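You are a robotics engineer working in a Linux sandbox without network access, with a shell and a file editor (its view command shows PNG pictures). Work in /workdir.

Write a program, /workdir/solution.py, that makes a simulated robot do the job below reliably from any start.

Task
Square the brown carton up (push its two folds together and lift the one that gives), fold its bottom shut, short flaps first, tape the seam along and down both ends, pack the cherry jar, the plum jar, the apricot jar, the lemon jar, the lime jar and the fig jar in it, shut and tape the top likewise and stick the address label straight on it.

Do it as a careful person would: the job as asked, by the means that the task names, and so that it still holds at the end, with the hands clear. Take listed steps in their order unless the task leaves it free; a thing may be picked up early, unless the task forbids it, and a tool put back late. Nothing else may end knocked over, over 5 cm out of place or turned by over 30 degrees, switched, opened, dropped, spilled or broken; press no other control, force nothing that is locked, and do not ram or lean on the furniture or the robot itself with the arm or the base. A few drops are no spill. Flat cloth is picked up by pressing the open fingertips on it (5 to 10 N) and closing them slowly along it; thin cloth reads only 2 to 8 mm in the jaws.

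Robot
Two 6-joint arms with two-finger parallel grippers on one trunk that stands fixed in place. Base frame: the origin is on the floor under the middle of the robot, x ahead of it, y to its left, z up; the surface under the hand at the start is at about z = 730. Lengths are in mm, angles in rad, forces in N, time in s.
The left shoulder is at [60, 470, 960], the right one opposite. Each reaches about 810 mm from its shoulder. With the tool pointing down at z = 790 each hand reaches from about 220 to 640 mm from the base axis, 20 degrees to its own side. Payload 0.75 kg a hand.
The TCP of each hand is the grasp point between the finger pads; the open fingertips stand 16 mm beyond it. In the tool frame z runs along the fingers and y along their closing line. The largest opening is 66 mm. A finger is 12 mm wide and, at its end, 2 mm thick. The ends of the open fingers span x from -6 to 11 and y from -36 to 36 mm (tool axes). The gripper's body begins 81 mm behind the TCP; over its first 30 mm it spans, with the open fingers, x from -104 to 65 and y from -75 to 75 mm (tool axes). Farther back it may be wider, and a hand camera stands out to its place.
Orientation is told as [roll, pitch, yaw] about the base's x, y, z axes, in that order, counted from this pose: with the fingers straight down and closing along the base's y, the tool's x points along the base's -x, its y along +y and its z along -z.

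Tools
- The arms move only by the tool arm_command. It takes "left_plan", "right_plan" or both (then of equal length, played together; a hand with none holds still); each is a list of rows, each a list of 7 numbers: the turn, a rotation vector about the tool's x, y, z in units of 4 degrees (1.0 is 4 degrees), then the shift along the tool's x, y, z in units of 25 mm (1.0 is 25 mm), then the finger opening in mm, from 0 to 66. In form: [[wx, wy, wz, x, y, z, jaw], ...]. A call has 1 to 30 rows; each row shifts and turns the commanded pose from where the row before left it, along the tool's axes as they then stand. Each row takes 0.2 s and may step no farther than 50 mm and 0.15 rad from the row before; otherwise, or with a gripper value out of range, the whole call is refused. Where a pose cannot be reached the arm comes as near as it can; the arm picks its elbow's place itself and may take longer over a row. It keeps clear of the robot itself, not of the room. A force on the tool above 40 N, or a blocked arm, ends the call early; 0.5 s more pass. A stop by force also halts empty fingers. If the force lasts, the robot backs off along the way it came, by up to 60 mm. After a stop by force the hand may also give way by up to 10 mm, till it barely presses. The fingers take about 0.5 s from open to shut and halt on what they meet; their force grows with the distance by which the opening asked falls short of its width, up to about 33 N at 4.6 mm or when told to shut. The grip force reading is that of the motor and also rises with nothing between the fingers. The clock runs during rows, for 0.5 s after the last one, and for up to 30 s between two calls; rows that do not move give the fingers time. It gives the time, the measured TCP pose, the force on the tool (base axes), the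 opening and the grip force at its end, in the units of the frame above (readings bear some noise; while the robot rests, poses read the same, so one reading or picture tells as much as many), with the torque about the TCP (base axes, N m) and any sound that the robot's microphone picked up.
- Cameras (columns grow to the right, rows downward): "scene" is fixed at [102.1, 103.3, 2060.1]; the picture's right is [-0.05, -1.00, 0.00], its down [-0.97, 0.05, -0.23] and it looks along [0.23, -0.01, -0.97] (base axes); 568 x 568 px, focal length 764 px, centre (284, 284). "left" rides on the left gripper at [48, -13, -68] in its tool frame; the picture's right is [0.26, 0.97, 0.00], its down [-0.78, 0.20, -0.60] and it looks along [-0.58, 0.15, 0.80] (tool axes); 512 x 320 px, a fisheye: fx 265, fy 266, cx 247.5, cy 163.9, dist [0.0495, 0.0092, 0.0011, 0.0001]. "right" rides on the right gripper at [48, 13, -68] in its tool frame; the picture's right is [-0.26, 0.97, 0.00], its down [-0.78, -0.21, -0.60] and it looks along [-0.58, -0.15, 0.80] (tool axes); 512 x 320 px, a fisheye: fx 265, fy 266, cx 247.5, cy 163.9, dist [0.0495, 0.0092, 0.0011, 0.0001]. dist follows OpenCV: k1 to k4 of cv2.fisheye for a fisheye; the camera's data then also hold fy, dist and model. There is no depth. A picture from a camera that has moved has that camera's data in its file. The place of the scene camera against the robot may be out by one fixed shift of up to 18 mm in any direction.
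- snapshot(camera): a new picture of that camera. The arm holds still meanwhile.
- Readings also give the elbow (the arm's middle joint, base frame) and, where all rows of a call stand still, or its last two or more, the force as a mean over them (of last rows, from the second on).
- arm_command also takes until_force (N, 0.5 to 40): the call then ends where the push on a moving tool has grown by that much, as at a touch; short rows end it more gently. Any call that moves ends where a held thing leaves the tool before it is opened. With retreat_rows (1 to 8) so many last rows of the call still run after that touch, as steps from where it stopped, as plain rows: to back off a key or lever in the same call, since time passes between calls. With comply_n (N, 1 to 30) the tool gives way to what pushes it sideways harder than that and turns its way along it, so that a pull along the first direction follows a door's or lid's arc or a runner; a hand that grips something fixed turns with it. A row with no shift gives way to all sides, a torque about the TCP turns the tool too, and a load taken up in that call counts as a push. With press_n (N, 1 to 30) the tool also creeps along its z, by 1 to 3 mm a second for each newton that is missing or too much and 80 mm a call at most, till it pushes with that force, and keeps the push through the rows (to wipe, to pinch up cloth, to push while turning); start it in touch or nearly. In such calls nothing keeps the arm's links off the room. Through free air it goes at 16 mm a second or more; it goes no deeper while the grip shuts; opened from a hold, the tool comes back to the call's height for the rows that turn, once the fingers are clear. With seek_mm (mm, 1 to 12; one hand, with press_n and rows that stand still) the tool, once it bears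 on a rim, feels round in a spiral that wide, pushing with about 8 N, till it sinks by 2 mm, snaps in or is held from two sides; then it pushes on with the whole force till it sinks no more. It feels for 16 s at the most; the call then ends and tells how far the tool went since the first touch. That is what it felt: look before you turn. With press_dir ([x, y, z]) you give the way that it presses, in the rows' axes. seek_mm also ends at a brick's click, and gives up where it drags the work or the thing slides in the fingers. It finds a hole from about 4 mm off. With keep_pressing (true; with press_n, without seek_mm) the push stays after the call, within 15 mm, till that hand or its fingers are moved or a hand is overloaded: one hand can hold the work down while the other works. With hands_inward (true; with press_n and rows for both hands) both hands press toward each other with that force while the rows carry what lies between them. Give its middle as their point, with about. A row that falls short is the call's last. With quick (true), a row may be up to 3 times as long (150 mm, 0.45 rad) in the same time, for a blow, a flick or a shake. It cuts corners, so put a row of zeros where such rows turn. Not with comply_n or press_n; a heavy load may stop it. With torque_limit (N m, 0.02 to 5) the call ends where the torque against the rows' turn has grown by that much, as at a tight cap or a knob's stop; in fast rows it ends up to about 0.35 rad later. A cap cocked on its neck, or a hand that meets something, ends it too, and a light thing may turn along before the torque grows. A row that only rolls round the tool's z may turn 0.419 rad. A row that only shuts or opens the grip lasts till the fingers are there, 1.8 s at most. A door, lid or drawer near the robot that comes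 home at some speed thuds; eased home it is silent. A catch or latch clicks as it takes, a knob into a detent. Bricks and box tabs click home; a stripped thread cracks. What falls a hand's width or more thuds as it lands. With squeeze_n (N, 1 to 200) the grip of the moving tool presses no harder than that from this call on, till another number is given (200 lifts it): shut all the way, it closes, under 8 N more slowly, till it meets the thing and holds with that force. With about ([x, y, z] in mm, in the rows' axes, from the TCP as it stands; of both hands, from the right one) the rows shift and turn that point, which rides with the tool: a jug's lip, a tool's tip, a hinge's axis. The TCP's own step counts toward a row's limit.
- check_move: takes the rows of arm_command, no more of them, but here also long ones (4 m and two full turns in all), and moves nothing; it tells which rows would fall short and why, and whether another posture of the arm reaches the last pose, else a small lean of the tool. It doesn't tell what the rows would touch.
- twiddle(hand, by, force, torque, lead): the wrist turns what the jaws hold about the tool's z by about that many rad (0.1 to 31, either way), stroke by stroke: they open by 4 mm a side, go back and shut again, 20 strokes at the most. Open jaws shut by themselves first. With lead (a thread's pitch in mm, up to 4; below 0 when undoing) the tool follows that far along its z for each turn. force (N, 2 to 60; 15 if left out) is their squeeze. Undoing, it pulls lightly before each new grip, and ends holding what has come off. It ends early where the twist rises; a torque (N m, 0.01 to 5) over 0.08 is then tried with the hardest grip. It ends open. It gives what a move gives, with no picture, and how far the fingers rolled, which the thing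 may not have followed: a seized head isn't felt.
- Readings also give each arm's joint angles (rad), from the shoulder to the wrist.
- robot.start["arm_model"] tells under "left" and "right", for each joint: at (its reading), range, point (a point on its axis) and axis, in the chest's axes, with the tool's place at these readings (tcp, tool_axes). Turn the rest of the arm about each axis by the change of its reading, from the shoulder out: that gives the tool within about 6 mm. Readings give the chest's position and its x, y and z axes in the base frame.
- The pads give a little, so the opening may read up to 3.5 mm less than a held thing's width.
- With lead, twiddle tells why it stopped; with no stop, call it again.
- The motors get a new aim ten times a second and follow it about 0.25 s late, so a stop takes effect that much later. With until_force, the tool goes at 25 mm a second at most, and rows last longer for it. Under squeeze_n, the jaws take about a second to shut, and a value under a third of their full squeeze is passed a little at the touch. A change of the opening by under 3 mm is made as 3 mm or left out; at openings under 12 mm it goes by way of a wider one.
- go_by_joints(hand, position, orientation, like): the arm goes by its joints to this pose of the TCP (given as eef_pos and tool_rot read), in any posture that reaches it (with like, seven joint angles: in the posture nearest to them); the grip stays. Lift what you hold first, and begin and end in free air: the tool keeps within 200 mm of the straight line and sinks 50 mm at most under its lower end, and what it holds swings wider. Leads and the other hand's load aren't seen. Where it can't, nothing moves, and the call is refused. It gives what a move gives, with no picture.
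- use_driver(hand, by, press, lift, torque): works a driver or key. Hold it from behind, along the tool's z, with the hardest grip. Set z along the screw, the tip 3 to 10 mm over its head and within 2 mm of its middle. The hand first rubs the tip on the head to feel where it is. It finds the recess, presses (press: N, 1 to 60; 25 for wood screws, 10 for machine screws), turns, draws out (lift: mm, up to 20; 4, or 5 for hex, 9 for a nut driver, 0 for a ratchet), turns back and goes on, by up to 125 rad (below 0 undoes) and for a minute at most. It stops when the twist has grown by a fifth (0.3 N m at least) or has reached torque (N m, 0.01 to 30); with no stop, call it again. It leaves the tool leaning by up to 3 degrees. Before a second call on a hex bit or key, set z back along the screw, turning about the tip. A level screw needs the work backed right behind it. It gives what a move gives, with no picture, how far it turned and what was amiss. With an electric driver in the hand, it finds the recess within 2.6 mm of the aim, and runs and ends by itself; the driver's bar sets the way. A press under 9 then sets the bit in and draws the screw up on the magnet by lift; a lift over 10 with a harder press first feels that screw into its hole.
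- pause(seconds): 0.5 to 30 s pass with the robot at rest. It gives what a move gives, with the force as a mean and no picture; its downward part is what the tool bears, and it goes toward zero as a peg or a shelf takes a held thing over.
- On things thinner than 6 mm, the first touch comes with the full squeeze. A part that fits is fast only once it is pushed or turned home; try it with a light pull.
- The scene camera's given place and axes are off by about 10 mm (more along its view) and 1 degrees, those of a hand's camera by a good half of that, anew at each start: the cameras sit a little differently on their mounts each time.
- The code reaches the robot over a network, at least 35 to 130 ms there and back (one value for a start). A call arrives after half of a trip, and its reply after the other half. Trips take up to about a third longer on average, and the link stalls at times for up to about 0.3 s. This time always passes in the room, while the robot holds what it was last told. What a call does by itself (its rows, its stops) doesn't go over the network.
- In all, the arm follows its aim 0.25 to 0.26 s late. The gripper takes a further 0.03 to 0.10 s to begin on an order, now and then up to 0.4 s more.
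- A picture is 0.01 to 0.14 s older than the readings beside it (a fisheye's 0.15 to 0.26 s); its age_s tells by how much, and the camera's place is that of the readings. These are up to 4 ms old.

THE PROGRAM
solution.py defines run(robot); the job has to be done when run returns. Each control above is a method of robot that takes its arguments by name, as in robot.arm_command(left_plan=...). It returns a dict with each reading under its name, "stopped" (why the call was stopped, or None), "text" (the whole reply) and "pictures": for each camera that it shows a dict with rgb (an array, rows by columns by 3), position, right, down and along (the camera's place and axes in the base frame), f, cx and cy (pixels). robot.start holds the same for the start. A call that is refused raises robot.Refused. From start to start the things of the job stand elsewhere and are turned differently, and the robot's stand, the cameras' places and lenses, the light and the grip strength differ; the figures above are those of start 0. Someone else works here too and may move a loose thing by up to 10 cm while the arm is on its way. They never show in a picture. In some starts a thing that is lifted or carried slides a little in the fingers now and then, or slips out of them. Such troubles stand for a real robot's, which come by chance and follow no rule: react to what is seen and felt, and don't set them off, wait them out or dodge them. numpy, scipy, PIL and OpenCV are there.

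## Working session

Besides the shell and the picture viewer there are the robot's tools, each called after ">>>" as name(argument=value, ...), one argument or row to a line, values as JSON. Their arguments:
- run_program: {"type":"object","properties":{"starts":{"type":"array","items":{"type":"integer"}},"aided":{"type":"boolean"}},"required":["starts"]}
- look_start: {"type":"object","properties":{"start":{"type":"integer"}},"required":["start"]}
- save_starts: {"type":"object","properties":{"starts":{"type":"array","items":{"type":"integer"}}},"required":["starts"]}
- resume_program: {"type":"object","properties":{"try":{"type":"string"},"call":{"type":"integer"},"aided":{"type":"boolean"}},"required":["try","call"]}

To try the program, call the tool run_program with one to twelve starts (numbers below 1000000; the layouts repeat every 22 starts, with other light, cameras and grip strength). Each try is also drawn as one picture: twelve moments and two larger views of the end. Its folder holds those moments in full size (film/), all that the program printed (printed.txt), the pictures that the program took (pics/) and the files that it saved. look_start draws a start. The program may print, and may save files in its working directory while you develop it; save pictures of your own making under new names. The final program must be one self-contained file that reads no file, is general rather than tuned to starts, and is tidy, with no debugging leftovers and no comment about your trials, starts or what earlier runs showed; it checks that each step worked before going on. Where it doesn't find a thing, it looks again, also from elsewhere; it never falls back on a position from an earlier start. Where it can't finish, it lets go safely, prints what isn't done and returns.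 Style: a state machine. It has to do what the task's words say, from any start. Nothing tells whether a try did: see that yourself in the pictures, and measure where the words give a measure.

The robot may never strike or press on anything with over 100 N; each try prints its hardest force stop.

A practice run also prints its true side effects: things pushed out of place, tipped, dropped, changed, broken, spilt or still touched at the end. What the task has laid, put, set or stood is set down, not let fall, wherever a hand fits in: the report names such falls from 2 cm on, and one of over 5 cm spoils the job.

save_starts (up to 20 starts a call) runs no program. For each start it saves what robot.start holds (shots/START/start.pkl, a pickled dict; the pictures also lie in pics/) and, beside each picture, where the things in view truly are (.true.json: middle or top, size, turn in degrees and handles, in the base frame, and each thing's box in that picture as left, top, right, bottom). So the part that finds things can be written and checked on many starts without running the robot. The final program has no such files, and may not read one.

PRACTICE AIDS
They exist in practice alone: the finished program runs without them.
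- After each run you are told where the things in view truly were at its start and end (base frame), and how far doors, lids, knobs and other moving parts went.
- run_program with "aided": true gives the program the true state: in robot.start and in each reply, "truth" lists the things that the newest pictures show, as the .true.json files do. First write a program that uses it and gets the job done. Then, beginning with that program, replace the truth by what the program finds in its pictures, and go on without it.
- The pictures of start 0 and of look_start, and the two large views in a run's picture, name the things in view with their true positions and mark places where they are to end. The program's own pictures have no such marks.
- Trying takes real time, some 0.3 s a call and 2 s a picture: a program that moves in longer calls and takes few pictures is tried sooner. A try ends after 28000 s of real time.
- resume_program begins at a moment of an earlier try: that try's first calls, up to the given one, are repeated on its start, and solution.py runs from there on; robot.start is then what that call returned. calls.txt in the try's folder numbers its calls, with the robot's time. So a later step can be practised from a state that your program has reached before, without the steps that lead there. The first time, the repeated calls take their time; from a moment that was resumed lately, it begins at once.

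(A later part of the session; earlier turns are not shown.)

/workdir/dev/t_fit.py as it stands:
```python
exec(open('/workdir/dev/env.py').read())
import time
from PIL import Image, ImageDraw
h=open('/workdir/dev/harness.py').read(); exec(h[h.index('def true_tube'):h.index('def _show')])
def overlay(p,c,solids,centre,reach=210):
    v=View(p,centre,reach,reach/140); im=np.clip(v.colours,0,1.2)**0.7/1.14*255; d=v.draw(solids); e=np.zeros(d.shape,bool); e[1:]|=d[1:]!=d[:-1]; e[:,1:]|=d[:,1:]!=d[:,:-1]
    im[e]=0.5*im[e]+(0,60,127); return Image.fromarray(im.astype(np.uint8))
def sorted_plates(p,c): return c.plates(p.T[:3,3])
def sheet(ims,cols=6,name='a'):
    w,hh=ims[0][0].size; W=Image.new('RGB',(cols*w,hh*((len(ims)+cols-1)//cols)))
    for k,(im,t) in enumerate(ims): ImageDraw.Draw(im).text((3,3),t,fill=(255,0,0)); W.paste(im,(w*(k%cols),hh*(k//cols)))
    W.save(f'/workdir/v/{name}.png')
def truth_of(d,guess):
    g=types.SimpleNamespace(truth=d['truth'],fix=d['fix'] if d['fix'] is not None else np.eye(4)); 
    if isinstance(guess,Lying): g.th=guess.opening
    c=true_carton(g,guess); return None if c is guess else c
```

```bash
cd /workdir; cat dev/harness.py dev/mk.py dev/env.py dev/dry.py dev/dry_stubs.py dev/dryall.sh /tmp/ed1.py dev/lg.sh | head -400
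```

```text
# ---- dev only
import pickle, sys, types, base64, traceback, time as _time
SLOW = 200
np.set_printoptions(precision=2, suppress=True, linewidth=170)
DRY = False
import builtins
def _log(*a):
    if DRY: return builtins.print(*a)
    with open('log.txt', 'a') as f: builtins.print(*a, file=f)
_M = types.ModuleType('sol'); sys.modules['sol'] = _M; _mod = Rig.__module__
for _n, _c in list(globals().items()):
    if isinstance(_c, type) and _c.__module__ == _mod and _n[0] != '_' and _n not in dir(__import__('builtins')): _c.__module__ = 'sol'; setattr(_M, _n, _c)
_call = Rig.call
def _logged(self, name, **a):
    self.n = getattr(self, 'n', 0) + 1
    w0 = _time.time(); t0 = getattr(self, 'time', 0); r = _call(self, name, **a); self.wall = _time.time() - w0
    if not DRY and name != 'snapshot' and self.wall > 6 + 6 * (r.get('time', t0) - t0):
        _log(f"  SLOW #{self.n} {self.wall:.0f} s for {r.get('time', t0) - t0:.1f}"); self.slow = getattr(self, 'slow', 0) + self.wall
        if self.slow > SLOW: raise _Stop
    if 'truth' in r: self.truth = {t['name'].replace('brown carton ', ''): t for t in r['truth']}; self.recent = {**(getattr(self, 'recent', {}) if name == 'snapshot' else {}), **self.truth}
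    if 'time' in r: self.time = r['time']
    if 'left_force' in r: self.F = {s: r[s + '_force'] for s in SIDE}
    odd = [l[:150] for l in r['text'].split('\n') if l and not l.startswith(('left_', 'right_', 'chest', 'time', 'left joints allow', 'right joints allow', 'hardest press', 'stops so far'))]
    if odd and name not in ('snapshot', 'go_by_joints'): _log('  note:', odd)
    if name == 'arm_command' and not DRY:
        for s in SIDE:
            if s + '_plan' in a:
                m = self[s]; q = nearest_posture(s, m.sent, m.angles)
                if q is not None: _log(f"     #{self.n} {s[0]} n{len(a[s + '_plan'])} lag{_ints((m.sent - m.told)[:3, 3])} {apart(m.sent, m.told)[1]:.0f}d dq{np.round(np.degrees(q - m.angles), 1).tolist()} F{_ints(r[s + '_force'])} g{m.gap:.1f}".replace(', ', ','))
    return r
Rig.call = _logged
_pic = Rig.picture
def _picture(self, camera):
    p = _pic(self, camera)
    if not DRY:
        pickle.dump(dict(pic=p.__dict__.copy(), truth=getattr(self, 'truth', None), q={s: self[s].q for s in SIDE}, state=getattr(self, 'state', None), fix=getattr(self, 'fix', None),
                         expect=getattr(self, 'expected', None)), open(f'p_{self.n:03d}_{camera}.pkl', 'wb'))
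    return p
Rig.picture = _picture
def _ints(v): return np.round(v).astype(int).tolist()
def true_tube(g):
    t = g.truth; th = getattr(g, 'th', 90.0 if getattr(g, 'expected', 'S')[0] != 'Lying' else g.expected[1][3])
    for k in ('left wall', 'right wall'):
        if k in t: th = t[k]['now']
    if 'back wall' in t: th = 180 - t['back wall']['now']
    g.th = th; d = vec(-cos(th), sin(th), 0) * 75; u = 105 * X
    P = {'back wall': d, 'left wall': u, 'right wall': -u}
    for e, s in (('bottom', -1), ('top', 1)):
        P[f'front {e} flap'] = -d + Z * 56 * s; P[f'back {e} flap'] = d + Z * 56 * s
        P[f'left {e} flap'] = u + Z * 52 * s; P[f'right {e} flap'] = -u + Z * 52 * s
    A = [p for k, p in P.items() if k in t]; B = [t[k]['pivot'] if 'flap' in k else t[k]['centre'] for k in P if k in t]
    if 'inside' in t: A.append(-d + vec(0, 75, -50)); B.append(t['inside']['top'])
    if len(A) < 3: return None
    A = np.array(A); B = np.array(B, float); U, _, V = np.linalg.svd((B - B.mean(0)).T @ (A - A.mean(0)))
    R = U @ np.diag([1, 1, np.linalg.det(U @ V)]) @ V
    return g.fix @ pose(B.mean(0) - R @ A.mean(0), R), th, P
def true_carton(g, guess):
    r = true_tube(g)
    if r is None: return guess
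    C, th, P = r
    if abs(C[2, 2]) < 0.7:
        p = apply(C, P['front top flap'] * (1, 1, 0)); L = Lying(p[0], p[1], heading(C[:3, 2]), th); L.tilt = C[2, :3]
        return L
    end = 'top' if C[2, 2] > 0 else 'bottom'; ref = guess.yaw if isinstance(guess, Standing) else 40
    yaw = ref + wrap(heading(C[:3, 0]) - ref, 180); flaps = list(guess.flaps) if isinstance(guess, Standing) else [0] * 4
    for k, p in P.items():
        if end in k and k in g.truth: flaps[round((heading(C[:3, :3] @ (p * (1, 1, 0))) - yaw) / 90) % 4] = g.truth[k]['now']
    S = Standing(*C[:2, 3], yaw, wrap(heading(C[:3, :3] @ P['back wall']) - yaw - 90, 180), *flaps, rim=guess.rim if isinstance(guess, Standing) else C[2, 3] + 56); S.tilt = vec(*C[2, :2], C[2, 3] + 56)
    return S
def _show(c): return f"{type(c).__name__[0]}{_ints(c.values)}" + (f" t{np.round(c.tilt, 2).tolist()}" if hasattr(c, 'tilt') else '')
def _err(T, G):
    if T is None or G is None: return ' err ?'
    E = inv(T) @ G; return f" err{np.round(E[:3, 3], 1).tolist()}{np.round(np.degrees(rotvec(E[:3, :3])), 1).tolist()}"
def true_label(g):
    t = g.truth.get('address label')
    return None if not t else g.fix @ pose(t['centre'], turn(Z, t['yaw'] + 90))
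def _note(self, tag, T=None):
    if DRY: return
    g = self.rig; t = f"  [{getattr(g, 'time', 0):.0f}] {tag}"; aided = hasattr(g, 'fix')
    if tag.startswith('agreement'): self.said = tag[10:]; return
    if tag == 'gun': return _log((t + (f" {_ints(T[:3, 3])} {heading(T[:3, 0]):.0f}" if T is not None else ' none') + (_err(true_gun(g, np.eye(3)), T) if aided else '')).replace(', ', ','))
    if tag == 'grip':
        A = forward('left', g['left'].q)
        if T is not None: t += f" {_ints(T[:3, 3])} droop {-math.degrees(rotvec(T[:3, :3] @ turn(X, 180))[1]):.0f}" + (_err(true_gun(g, (A @ T)[:3, :3]), A @ T) if aided else '')
        return _log(t.replace(', ', ','))
    if tag.startswith('label'):
        if aided and T is None and true_label(g) is not None: L = inv(true_carton(g, self.carton).T) @ true_label(g); t += f" true {_ints(L[:3, 3])} {heading(L[:3, 0]):.0f} {g.truth['address label']}"
        return _log((t + (_err(true_label(g), T) if aided and T is not None else '')).replace(', ', ','))
    for s in SIDE:
        m = g[s]; A = m.at
        if np.abs(m.goal - PARK).max() > 0.06: t += f" {s[0].upper()} e{_ints(A[:3,3]-m.aimed[:3,3])} {apart(A,m.aimed)[1]:.0f}d F{_ints(g.F[s])} g{m.gap:.0f}"
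    if aided and self.carton is not None: t += ' ' + _show(true_carton(g, self.carton))
    if aided and self.gun_grip is not None and 'red tape gun' in g.truth:
        B = inv(true_carton(g, self.carton).T) @ true_gun(g, g['left'].at[:3, :3] @ self.gun_grip[:3, :3]); t += f" roller{_ints(B[:3, 3])} h{math.degrees(math.atan2(-B[2, 0], -B[0, 0])):.0f} ax{_ints(57 * B[[0, 2], 2])}"
    _log(t.replace(', ', ','))
Job.note = _note
_expect = Job.expect
def _expect2(self, c): _expect(self, c); self.rig.expected = (type(c).__name__, c.values, getattr(c, 'rim', None))
Job.expect = _expect2
_look = Job.look
def _shadow_look(self, expected, *hinges):
    g = self.rig; self.said = '?'; trouble = pictures = None; n0 = getattr(g, 'n', 0)
    if DRY:
        self.expect(expected); g.peek(middle_of(expected)); g.park(); return []
    if hasattr(g, 'truth') and not hasattr(g, 'fix'):
        d = np.array([self.jars[k] - g.first[k + ' jar']['centre'] for k in self.jars if k + ' jar' in g.first]); g.fix = pose([*np.median(d, 0)[:2], 0]); _log('  fix', g.fix[:2, 3], 'spread', d[:, :2].std(0))
    try: pictures = _look(self, expected, *hinges)
    except Trouble as e:
        if self.said == '?': raise
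        trouble = e
    t = f"  [{g.time:.0f}] look {n0}-{g.n} {self.said} {_show(self.carton)}"
    if hasattr(g, 'fix'):
        keep = g.truth; g.truth = g.recent; true = true_carton(g, self.carton); g.truth = keep
        if true is not self.carton:
            same = type(true) is type(self.carton); e = self.carton.values - true.values if same else None
            t += f" err{np.round(e, 1).tolist()}" if same else ' TRUE ' + _show(true)
            if SHADOW and (trouble or not same or np.abs(e[:3]).max() > 6 or np.abs(e[3:]).max() > 10): self.expect(true); t += ' SUBST'; trouble = None; pictures = pictures or []
    _log(t.replace(', ', ','))
    if trouble: raise trouble
    return pictures
Job.look = _shadow_look
def _dump(job, state):
    g = job.rig; keep = g.robot, g.reading; g.robot = g.reading = None
    sc = job.scene; job.scene = None; pickle.dump((job, state), open(f'ck_{g.n:03d}_{state}.pkl', 'wb')); g.robot, g.reading = keep; job.scene = sc
class _Stop(Exception): pass
_step = Job.step
def _step2(self, state):
    global RESUMED
    g = self.rig
    if RESUMED:
        state, RESUMED = RESUMED, None; self.visits.clear(); self.tries = 0
        if state in ('make_room', 'pack', 'draw_near'): self.glance()
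    if STOP and state == STOP.split(':')[0] and (':' not in STOP or self.seams == int(STOP[-1])) or state == 'recover' and sum(n for (s, _), n in self.visits.items() if s == 'recover') > TROUBLES: raise _Stop
    if not DRY and hasattr(g, 'n'): _dump(self, state)
    g.state = state; _log(f"{state} @{getattr(g, 'n', 0)}")
    try: return _step(self, state)
    except (Trouble, ValueError) as e:
        _log('TROUBLE', state, str(e)[:150], [f.lineno for f in traceback.extract_tb(sys.exc_info()[2])][2:]); self.note('at')
        if not DRY: g.picture('scene')
        raise
Job.step = _step2
RESUMED = None
def run(robot):
    global RESUMED
    if RESUME:
        job, state = pickle.loads(base64.b64decode(RESUME)); job.rig.robot = robot; job.rig.reading = robot.start; RESUMED = FIRST or state
        for a in job.rig.arms.values(): a.read(robot.start)
    else: job = Job(robot)
    if 'truth' in robot.start and not RESUME: job.rig.first = {t['name']: t for t in robot.start['truth']}
    try: job.work()
    except _Stop: print('stopped', job.rig.state)
def true_gun(g, guess):
    t = g.truth.get('red tape gun')
    if not t: return None
    c = np.array(t['centre']); h = np.array(t['handles'][0]); yaw = math.radians(t['yaw'])
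    def res(w):
        R = guess @ spin(w)
        return [*(R @ vec(-93.4, -18.3, 0) - (h - c)), 100 * (math.acos(np.clip(R[2, 2], -1, 1)) - math.radians(t['tilt'])), 100 * (R[1, 0] * math.cos(yaw) - R[0, 0] * math.sin(yaw)), *(w * (300 if len(g.loads['left']) else 0.5, 0.5, 0.5))]
    R = guess @ spin(least_squares(res, np.full(3, 1e-3)).x)
    return g.fix @ pose(c + R @ vec(141.5, -50.5, 0), R)
_travel = Traveller.travel
def _tr(self, jaw=None, **goals):
    _travel(self, jaw, **goals)
    for s in goals:
        if np.abs(self[s].q - self[s].goal).max() > 0.1: _log('  OFF', s, self[s].q, self[s].goal)
Traveller.travel = _tr
"""mk.py [from=RUN:state[:k]] [first=state] [stop=state] [quiet] [see] [extra files] -> solution.py"""
import sys, glob, base64, os, py_compile
os.chdir('/workdir'); o = dict(a.split('=') for a in sys.argv[1:] if '=' in a); extra = [a for a in sys.argv[1:] if a.endswith('.py')]
src = ''.join(open(f).read() for f in sorted(glob.glob('src/[a-y]_*.py')))
resume = None
if 'from' in o:
    run, state, *k = o['from'].split(':'); d = sorted(glob.glob(f'runs/{run}*'))[-1]
    f = sorted(glob.glob(f'{d}/ck_*_{state}.pkl'))[int(k[0]) if k else 0]; resume = base64.b64encode(open(f, 'rb').read()).decode()
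    n = int(os.path.basename(f).split('_')[1]); print('resume', os.path.basename(d), n, open(d + '/calls.txt').read().split('\n')[n - 1])
src += f"\nRESUME = {resume!r}\nFIRST = {o.get('first')!r}\nSTOP = {o.get('stop')!r}\nTROUBLES = {o.get('troubles', 99)}\nSHADOW = {'shadow' in sys.argv}\n"
src += open('dev/harness.py').read() + ''.join(open(f).read() for f in extra)
if 'final' in sys.argv: src = ''.join(l for f in sorted(glob.glob('src/[a-y]_*.py')) for l in open(f) if 'self.note(' not in l)
open('solution.py', 'w').write(src); py_compile.compile('solution.py', doraise=True)
import sys, glob, pickle
exec(''.join(open(f).read() for f in sorted(glob.glob('/workdir/src/[a-y]_*.py'))))
np.set_printoptions(precision=2, suppress=True, linewidth=170)
class _R: start = pickle.load(open('/workdir/shots/0/start.pkl', 'rb'))
job = Job(_R); rig = job.rig
def best(side, paths):
    return max([rig.ease(side, q, p) for p in paths for q in postures(side, p[0])] + [-1])
def limits(side, path):
    q = postures(side, path[0]); 
    if not q: return 'far'
    q = q[0]; out = [q]
    for T in path[1:]:
        q = nearest_posture(side, T, q)
        if q is None: return 'far'
        out.append(q)
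    return np.min(out, 0), np.max(out, 0)
import types
M = types.ModuleType('sol'); sys.modules['sol'] = M; M.__dict__.update(globals())
def ck(run, state, k=0):
    global job, rig
    job, _ = pickle.load(open(sorted(glob.glob(f'/workdir/runs/{run}*/ck_*_{state}.pkl'))[k], 'rb')); rig = job.rig
    for a in rig.arms.values(): a.__dict__.setdefault('bearing', np.zeros(3))
def pic(f):
    d = pickle.load(open(f, 'rb')); p = Picture.__new__(Picture); p.__dict__.update(d['pic']); return p, d

def _ints(v): return np.round(v).astype(int).tolist()
"""dry run of solution.py on a kinematic stand-in"""
import sys, pickle, time
sys.path.insert(0, '/workdir/dev')
exec(compile(open('/tmp/dry_solution.py').read(), 'solution.py', 'exec'))
from layouts import flat, true_things
DRY = True; st = int(sys.argv[1]) if len(sys.argv) > 1 else 0
c, yaw, a, b = flat(st); DRY_FLAT = (*(c + 75 * b), yaw, 2)
PLAY[:] = 0; SAG[:] = 0; STIFFNESS[:] = 1e9
class Fake:
    class Refused(Exception): pass
    def __init__(s):
        s.start = pickle.load(open(f'/workdir/shots/{st}/start.pkl', 'rb')); s.start.pop('truth', None); s.t = 0; s.q = {k: np.delete(s.start[k + '_joint angles'], 2) for k in SIDE}; s.jaw = {k: 66 for k in SIDE}; s.worst = {}
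    def reply(s):
        r = dict(s.start, text='', stopped=None, time=s.t)
        for k in SIDE:
            T = forward(k, s.q[k]); R = T[:3, :3] @ DOWN
            r.update({k + '_eef_pos': T[:3, 3], k + '_joint angles': np.insert(s.q[k], 2, 0), k + '_finger_gap': s.jaw[k], k + '_tool_rot': [math.atan2(R[2, 1], R[2, 2]), -math.asin(np.clip(R[2, 0], -1, 1)), math.atan2(R[1, 0], R[0, 0])]})
        return r
    def arm_command(s, **p):
        plans = {k: p[k + '_plan'] for k in SIDE if k + '_plan' in p}; n = len(next(iter(plans.values()))); s.t += 0.2 * n + 0.7
        for i in range(n):
            for k, rows in plans.items():
                r = rows[i]; q = nearest_posture(k, forward(k, s.q[k]) @ pose(np.array(r[3:6]) * 25, spin(np.radians(r[:3]) * 4)), s.q[k]); s.q[k] = q; s.jaw[k] = r[6]
                w = s.worst.setdefault(G.state, {}); w[k] = min(w.get(k, 9), margin(k, q)); pts, rad = arm_balls(k, q)
                w['room'] = min(w.get('room', 999), min((bl.distance(pts[2:]) - rad[2:] + (50 if j == 0 else 0)).min() for j, bl in enumerate(ROOM)))
            (p1, r1), (p2, r2) = [arm_balls(k, s.q[k]) for k in SIDE]; w['arms'] = min(w.get('arms', 999), (np.linalg.norm(p1[:, None] - p2, axis=-1) - r1[:, None] - r2).min()); w['t'] = s.t
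        return s.reply()
    def go_by_joints(s, hand, like, **k): s.q[hand] = np.delete(like, 2); s.t += 2; return s.reply()
    def pause(s, seconds): s.t += seconds; return s.reply()
    def snapshot(s, camera): return s.reply()
def calibrate(rig, pictures): return {k: vec(*true_things(st)[k + ' jar']['centre'][:2], LID_LEVEL) for k in JARS if k + ' jar' in true_things(st)}
_init = Job.__init__
def _i(self, robot):
    global G, JOB; _init(self, robot); G = self.rig; JOB = self
Job.__init__ = _i
exec(open('/workdir/dev/dry_stubs.py').read())
LOG = []; import faulthandler; faulthandler.dump_traceback_later(100, exit=True)
_log = lambda *a: (LOG.append(str(a[0]).split()[0]), a[0] == 'TROUBLE' and print(*a))
R = Fake(); t0 = time.time(); run(R)
if 'v' in sys.argv:
    for k, w in R.worst.items(): print(f'{k:12s}', ' '.join(f'{a}={b:.2f}' if a in SIDE else f'{a}={b:.0f}' for a, b in w.items()))
print(f"start {st}: {G.state} t={R.t:.0f} jar moves {getattr(R, 'moves', 0)} slides {LOG.count('slide')} cpu {time.time() - t0:.0f}", {k: (round(w['room']), round(w['arms'])) for k, w in R.worst.items() if w['room'] < -5 or w['arms'] < -10})
def bare_spots(picture):
    self = JOB; lo = {21: -125, 3: -225, 14: -225}.get(st, -275); out = []; B = feeder_blocks(self.label)
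    for x in range(260, 610, 15):
        for y in range(lo, 400, 15):
            p = vec(x, y, LID_LEVEL)
            if min(b.distance(p) for b in B) > 44 and self.carton.block().distance(vec(x, y, 735)) > 44: out.append(p)
    return out
def spot_label(picture):
    t = true_things(st).get('address label', {'centre': [600, -100, 805], 'yaw': -90}); return None if G.state == 'lay_label' else pose(t['centre'], turn(Z, t['yaw'] + 90))
def trace_label(picture, label): return label
def spot_carton(picture, guess): return Lying(*DRY_FLAT)
def spot_gun(picture): return pose([550, 459, 755])
def held_gun(*a): return gun_grip(38 + 17 * (st % 2))
Job.spot_jar = lambda self, picture, name: self.jars.get(name, vec(560, -200, LID_LEVEL))
Rig.picture = lambda self, camera: None
_grip = Rig.grip
def _g(self, side, jaw, hold=0):
    _grip(self, side, (47 if self.state in ('make_room', 'pack', 'draw_near') else 22 if self.state == 'fetch_gun' else 2) if jaw == 0 else jaw, hold)
Rig.grip = _g
Rig.touch_down = lambda self, *sides, reach=0: [6] * len(sides)
_spans = iter(range(10 ** 6, 0, -20)); Folds.span = lambda self, rig: next(_spans)
_roll = Job.roll
def _r(self, *a, **k): _roll(self, *a, **k); return Counter(rip=3, snap=int(a[0][0][2] == 56))
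Job.roll = _r
_sj = Job.set_jar
def _sj2(self, side, path, jaw):
    R.moves = getattr(R, 'moves', 0) + 1; _sj(self, side, path, jaw)
Job.set_jar = _sj2
cd /workdir; cp solution.py /tmp/dry_solution.py
(for s in 0 1 2 3 4 5 6 7 8 9 10; do timeout 150 python3 dev/dry.py $s 2>&1 | tail -3; done > /tmp/d1.txt) &
(for s in 11 12 13 14 15 16 17 18 19 20 21; do timeout 150 python3 dev/dry.py $s 2>&1 | tail -3; done > /tmp/d2.txt) &
wait; cat /tmp/d1.txt /tmp/d2.txt
import re
def sub(f, a, b):
    s = open(f).read(); assert s.count(a) == 1, (f, a, s.count(a)); open(f, 'w').write(s.replace(a, b))
def cut(f, start, end, new):
    s = open(f).read(); i = s.index(start); j = s.index(end, i); open(f, 'w').write(s[:i] + new + s[j:])
# lg.sh run start from-pattern nlines  (no per-call lines unless 5th arg)
f=$(ls -d /workdir/runs/$1*_start$2)/log.txt
if [ -n "$5" ]; then grep -A $4 -m1 -- "$3" $f; else grep -v '^     #' $f | grep -A $4 -m1 -- "$3"; fi | cut -c1-${W:-200}
```

```bash
cd /workdir; W=230 sh dev/lg.sh 098 27 "TROUBLE" 26 all; cat /tmp/a2.py; cat /tmp/a3.py; cat /tmp/t9.py
```

```text
TROUBLE square the carton does not give [1678, 1712]
  [232] at L e[2,-1,1] 0d F[0,-1,-2] g0 R e[1,-2,0] 0d F[-1,-2,7] g10 L[414,188,-14,2] t[-0.01,1.0,0.0]
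recover @163
     #165 l n2 lag[8,2,5] 1d dq[-0.3,-0.8,-0.3,-0.2,-0.4,0.3] F[3,0,-3] g14.0
     #166 r n2 lag[-1,-4,-9] 1d dq[-0.2,1.1,-0.1,-1.8,0.2,1.6] F[1,5,11] g22.6
     #167 l n12 lag[-5,-36,-158] 1d dq[5.2,18.8,5.5,10.9,-22.5,-14.2] F[0,0,-3] g14.0
     #168 r n12 lag[9,32,-176] 1d dq[2.4,26.7,-3.0,25.1,-20.4,-25.7] F[0,0,-4] g23.7
     #169 l n12 lag[194,79,-122] 42d dq[-41.3,38.3,-16.2,32.0,-3.9,-21.9] F[4,-3,2] g65.8
     #169 r n12 lag[47,-68,-108] 76d dq[-15.0,-9.8,40.4,23.3,-44.1,43.1] F[-4,-7,-3] g66.0
     #173 l n9 lag[-16,-75,-16] 18d dq[14.3,-0.9,5.0,-0.1,-15.3,0.8] F[-3,2,-3] g65.8
     #173 r n9 lag[28,308,-26] 31d dq[29.4,42.0,-44.7,0.0,-7.1,0.1] F[4,2,1] g66.0
  [248] look 168-174 [0.98] L[403,155,-11,2] err[-0.6,0.2,0.7,-0.4]
make_room @174
     #175 r n9 lag[-163,-193,200] 17d dq[-8.7,-48.6,20.3,-1.8,38.8,5.7] F[-5,-5,0] g66.0
     #176 r n1 lag[0,3,-2] 0d dq[0.2,0.4,-0.5,0.3,0.1,-0.3] F[-4,-4,1] g66.0
     #177 r n1 lag[6,5,-2] 1d dq[0.1,0.9,-1.4,-0.3,-0.5,0.5] F[-1,0,-4] g66.0
     #178 r n1 lag[4,9,19] 2d dq[0.6,-1.1,-1.8,-0.1,0.8,-0.1] F[6,6,-1] g66.0
     #179 r n2 lag[3,3,43] 2d dq[0.1,-4.1,-2.0,-0.3,4.5,0.7] F[0,3,2] g66.0
     #182 r n6 lag[-4,-7,59] 1d dq[-0.3,-7.4,0.2,-0.2,8.0,0.2] F[-5,-4,2] g66.0
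  [258] at jar R e[2,-1,0] 0d F[-5,-4,2] g66 L[405,155,-12,2] t[0.01,1.0,0.02]
     #183 r n3 lag[2,4,-1] 0d dq[0.2,0.7,-1.2,-0.0,0.4,0.2] F[-6,-4,2] g46.8
     #184 r n6 lag[11,12,-94] 1d dq[0.2,11.9,-0.7,0.3,-12.2,-0.0] F[-1,0,-5] g46.8
  [261] lifted R e[0,-2,-2] 0d F[-1,0,-5] g47 L[405,155,-12,2] t[0.01,1.0,0.02]
     #185 r n5 lag[22,125,17] 15d dq[10.7,11.8,-22.8,1.0,8.9,-4.7] F[6,3,-3] g46.8
     #186 r n4 lag[3,2,76] 2d dq[0.1,-9.5,-3.0,-0.3,10.9,0.2] F[1,1,2] g46.8
     #187 r n1 lag[2,-4,-5] 1d dq[-0.6,0.6,0.1,-0.2,-0.6,0.7] F[-5,-4,0] g46.8
     #188 r n4 lag[1,1,29] 0d dq[0.2,-4.0,-0.6,-0.6,4.7,0.7] F[-4,-2,1] g46.8
exec(open('/workdir/dev/env.py').read())
def load(f):
    global job, rig
    job,_=pickle.load(open('/workdir/runs/'+f,'rb')); rig=job.rig
for f in ('098_start36/ck_602_pack.pkl','098_start36/ck_687_pack.pkl'):
    load(f); c=job.carton; print(_ints(c.values),{k:_ints(v[:2]) for k,v in job.jars.items()}, _ints(job.label[:3,3]))
    free=[slot for slot in SLOTS if all(np.linalg.norm(p[:2]-slot[:2])>45 for p in job.packed.values())]
    for name in JARS:
        if name in job.jars and (way:=job.way_to_pack(name,job.jars[name],c,free)): break
    side,slot=way; print(name,way)
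    q,path=rig.entry(side,jar_paths(job.jars[name],slot[-1],job.obstacles(name)))
    def cl(side,q):
        pts,r=arm_balls(side,q,rig.loads[side]); d=np.array([b.distance(pts)-r for b in c.parts]); k=np.unravel_index(d.argmin(),d.shape); return f'{d.min():.0f}(p{k[0]}b{k[1]})'
    stops=rig.route(side,q); print('to jar',len(stops),[cl(side,p) for p in rig.track(side,stops)][-10:])
    qq=q; o=[]
    for A,B in zip(path,path[1:]):
        for T in between(A,B,3): qq=nearest_posture(side,T,qq); o.append(cl(side,qq))
    print('down',o, 'hand x',np.round(path[0][:3,0],2))
    rig[side].goal=q; rig.loads[side]=[[0,0,17,30]]
    q2,p2=rig.entry(side,slot_paths(c,side,slot)); stops=rig.route(side,q2)
    print(len(stops), rig.clearance(side,q), rig.clearance(side,q2), [cl(side,p) for p in rig.track(side,stops)])
    print([_ints(forward(side,p)[:3,3]) for p in [q]+stops])
exec(open('/workdir/dev/env.py').read())
import json
ims=[]
for run,f in (('098_start43',None),('098_start36',None)):
    f=sorted(glob.glob(f'/workdir/runs/{run}/p_*_scene.pkl'))[1]
    p,d=pic(f); im=cv2.resize(p.rgb,None,fx=1.5,fy=1.5)
    for s in bare_spots(p):
        u=p.project(s-JAR_HEIGHT*Z)*1.5; cv2.circle(im,tuple(int(a) for a in u),2,(0,255,0),-1)
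    ims.append(im[:760,:852])
    print({k:(_ints(v.get('centre',[0])),v.get('size')) for k,v in d['truth'].items() if not any(w in k for w in ('flap','wall','jar','carton','inside'))})
cv2.imwrite('/workdir/v/a.png',np.hstack(ims)[...,::-1])
exec(open('/workdir/dev/t_fit.py').read())
exec(h[h.index('def true_gun'):h.index('_travel = ')])
ints=lambda v:np.round(v,1).tolist()
ims=[]
for f in sorted(glob.glob('/workdir/runs/098*/p_*_left.pkl')):
    p,d=pic(f)
    if d['state'] not in('fetch_gun','aim_gun','tape') or not d['truth'] or 'red tape gun' not in d['truth']: continue
    if d['truth']['red tape gun']['centre'][2]<800: continue
    g=types.SimpleNamespace(truth=d['truth'],fix=d['fix'],loads={'left':[1]}); A=forward('left',d['q']['left']); T=true_gun(g,A[:3,:3]@inv(GUN_GRASP)[:3,:3])
    dr=lambda G:-math.degrees(rotvec(G[:3,:3] @ turn(X, 180))[1])
    view = View(p, apply(A @ gun_grip(42), [-175, 32, 16]), 75, 0.4)
    fits=[trace_gun(view, A @ gun_grip(a), vec(6, 2, 5, 1, 8, 3)) for a in (35,42,49,56)]
    G,sh=max(fits,key=lambda f:f[1]); E=inv(T)@G
    if np.abs(E[:3,3]).max()>12 or sh<0.7:
        print(f[18:35],f'true {dr(inv(A)@T):.0f}',ints(apply(inv(A)@T,GUN_GRASP[:3,3])),[(round(dr(inv(A)@G)),round(s,2)) for G,s in fits],ints(E[:3,3]))
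        if len(ims)<16 and d['state']!='aim_gun' or '30' in f[18:28] and len(ims)<16: ims+=[(overlay(p,None,[apply(K,s) for s in (ROLL,ROLL_FACE,HANDLE)],apply(G,[-175,32,16]),90),f[18:35]) for K in (G,T)]
sheet(ims,4)
```

```bash
cd /workdir; grep -n "TROUBLE\|note:" runs/098_start27/log.txt | cut -c1-260 | head -30; n=$(grep -n "meet the other" runs/098_start27/log.txt | head -1 | cut -d: -f1); sed -n "$((n-12)),$((n+22))p" runs/098_start27/log.txt | cut -c1-220
```

```text
215:TROUBLE square the carton does not give [1678, 1712]
513:  note: ['heard: rip']
516:  note: ['heard: rip']
519:  note: ['heard: rip']
538:  note: ['heard: rip']
541:  note: ['heard: rip']
544:  note: ['heard: rip, rip']
550:  note: ['heard: rip, rip']
553:  note: ['heard: rip, rip']
570:  note: ['heard: rip']
573:  note: ['heard: rip']
576:  note: ['heard: rip']
579:  note: ['heard: snap']
680:  note: ['left hand out of reach, approached as far as the arm can: row 3 (row 3: the arm would meet the other arm; short by 9.0 mm and 0.0 rad)']
682:TROUBLE draw_near a move was cut short: out of reach [2076, 1759, 391, 404, 429]
685:  note: ['left hand out of reach, approached as far as the arm can: row 1 (row 1: the arm would meet the other arm; short by 3.0 mm and 0.0 rad)']
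687:TROUBLE recover a move was cut short: out of reach [1423, 404, 429]
690:  note: ['left hand out of reach, approached as far as the arm can: row 1 (row 1: the arm would meet the other arm; short by 4.0 mm and 0.0 rad)']
692:TROUBLE recover a move was cut short: out of reach [1423, 404, 429]
695:  note: ['left hand out of reach, approached as far as the arm can: row 1 (row 1: the arm would meet the other arm; short by 4.0 mm and 0.0 rad)']
697:TROUBLE recover a move was cut short: out of reach [1423, 404, 429]
700:  note: ['left hand out of reach, approached as far as the arm can: row 1 (row 1: the arm would meet the other arm; short by 4.0 mm and 0.017 rad)']
702:TROUBLE recover a move was cut short: out of reach [1423, 404, 429]
     #475 r n7 lag[11,263,81] 31d dq[28.4,34.3,-53.5,-0.1,7.3,-0.2] F[4,2,2] g66.0
  [757] look 467-476 [0.93] S[385,90,12,1,0,0,0,0] err[-0.4,-1.1,-0.1,0.8,-1.0,-1.1,-0.1,0.0]
draw_near @476
     #477 l n9 lag[68,114,-66] 30d dq[-26.9,-17.3,28.9,0.1,-26.4,-0.2] F[0,5,-4] g65.8
     #477 r n9 lag[93,-344,-11] 44d dq[-44.0,-41.0,50.1,0.5,-0.2,-0.4] F[-2,-8,-3] g66.0
     #481 l n10 lag[-161,65,174] 71d dq[13.6,-22.1,-3.9,0.1,38.3,-56.9] F[0,-1,2] g39.8
     #482 l n1 lag[-1,2,-8] 1d dq[-0.3,0.4,0.7,0.2,-0.2,-0.2] F[5,-6,1] g39.8
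     #483 l n4 lag[-3,0,68] 2d dq[0.3,-5.6,-5.1,0.1,8.7,0.1] F[0,-1,2] g39.8
     #484 l n3 lag[-3,0,-3] 0d dq[0.3,-0.2,0.8,0.1,-0.5,0.1] F[0,1,7] g2.3
  [768] pinched 2.3 L e[-1,-1,0] 0d F[0,1,7] g2 R e[0,1,1] 1d F[-2,-6,-2] g66 S[386,90,12,0,1,1,0,1] t[0.0,-0.01,843.19]
     #485 l n14 lag[74,109,-3] 32d dq[-15.5,-7.9,13.2,0.2,-5.6,-47.7] F[-3,7,-2] g2.3
     #486 l n2 lag[-3,-2,2] 1d dq[0.4,-0.7,0.5,0.1,-0.6,0.3] F[-2,5,0] g40.3
  note: ['left hand out of reach, approached as far as the arm can: row 3 (row 3: the arm would meet the other arm; short by 9.0 mm and 0.0 rad)']
     #487 l n3 lag[-3,-2,-43] 1d dq[0.4,1.7,5.5,0.1,-7.9,0.3] F[0,0,-2] g40.3
TROUBLE draw_near a move was cut short: out of reach [2076, 1759, 391, 404, 429]
  [774] at L e[0,0,1] 0d F[0,0,-2] g40 R e[0,2,1] 1d F[-1,-3,-1] g66 S[347,2,44,0,1,0,0,1] t[-0.0,-0.01,843.19]
recover @488
  note: ['left hand out of reach, approached as far as the arm can: row 1 (row 1: the arm would meet the other arm; short by 3.0 mm and 0.0 rad)']
     #490 l n2 lag[0,0,-2] 0d dq[-0.1,0.0,0.2,0.2,-0.1,-0.0] F[3,-3,-1] g54.3
TROUBLE recover a move was cut short: out of reach [1423, 404, 429]
  [777] at L e[0,0,1] 0d F[3,-3,-1] g54 R e[0,2,1] 1d F[0,-3,-1] g66 S[347,2,44,0,1,0,0,1] t[-0.0,-0.01,843.19]
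recover @491
  note: ['left hand out of reach, approached as far as the arm can: row 1 (row 1: the arm would meet the other arm; short by 4.0 mm and 0.0 rad)']
     #493 l n2 lag[0,1,-1] 0d dq[-0.0,-0.1,0.2,-0.1,0.1,0.1] F[2,-2,-2] g66.0
TROUBLE recover a move was cut short: out of reach [1423, 404, 429]
  [779] at L e[0,0,1] 0d F[2,-2,-2] g66 R e[0,2,1] 1d F[0,-2,-1] g66 S[347,2,44,0,1,0,0,1] t[-0.0,-0.01,843.19]
recover @494
  note: ['left hand out of reach, approached as far as the arm can: row 1 (row 1: the arm would meet the other arm; short by 4.0 mm and 0.0 rad)']
     #496 l n2 lag[0,0,-1] 0d dq[-0.0,0.0,0.0,-0.1,0.0,0.0] F[1,-1,-2] g66.0
TROUBLE recover a move was cut short: out of reach [1423, 404, 429]
  [781] at L e[0,1,1] 0d F[1,-1,-2] g66 R e[0,2,1] 1d F[0,-3,0] g66 S[347,2,44,0,1,0,0,1] t[-0.0,-0.01,843.19]
recover @497
  note: ['left hand out of reach, approached as far as the arm can: row 1 (row 1: the arm would meet the other arm; short by 4.0 mm and 0.017 rad)']
     #499 l n2 lag[0,0,0] 0d dq[-0.0,-0.1,0.2,-0.1,0.0,0.0] F[1,-2,-2] g66.0
TROUBLE recover a move was cut short: out of reach [1423, 404, 429]
```

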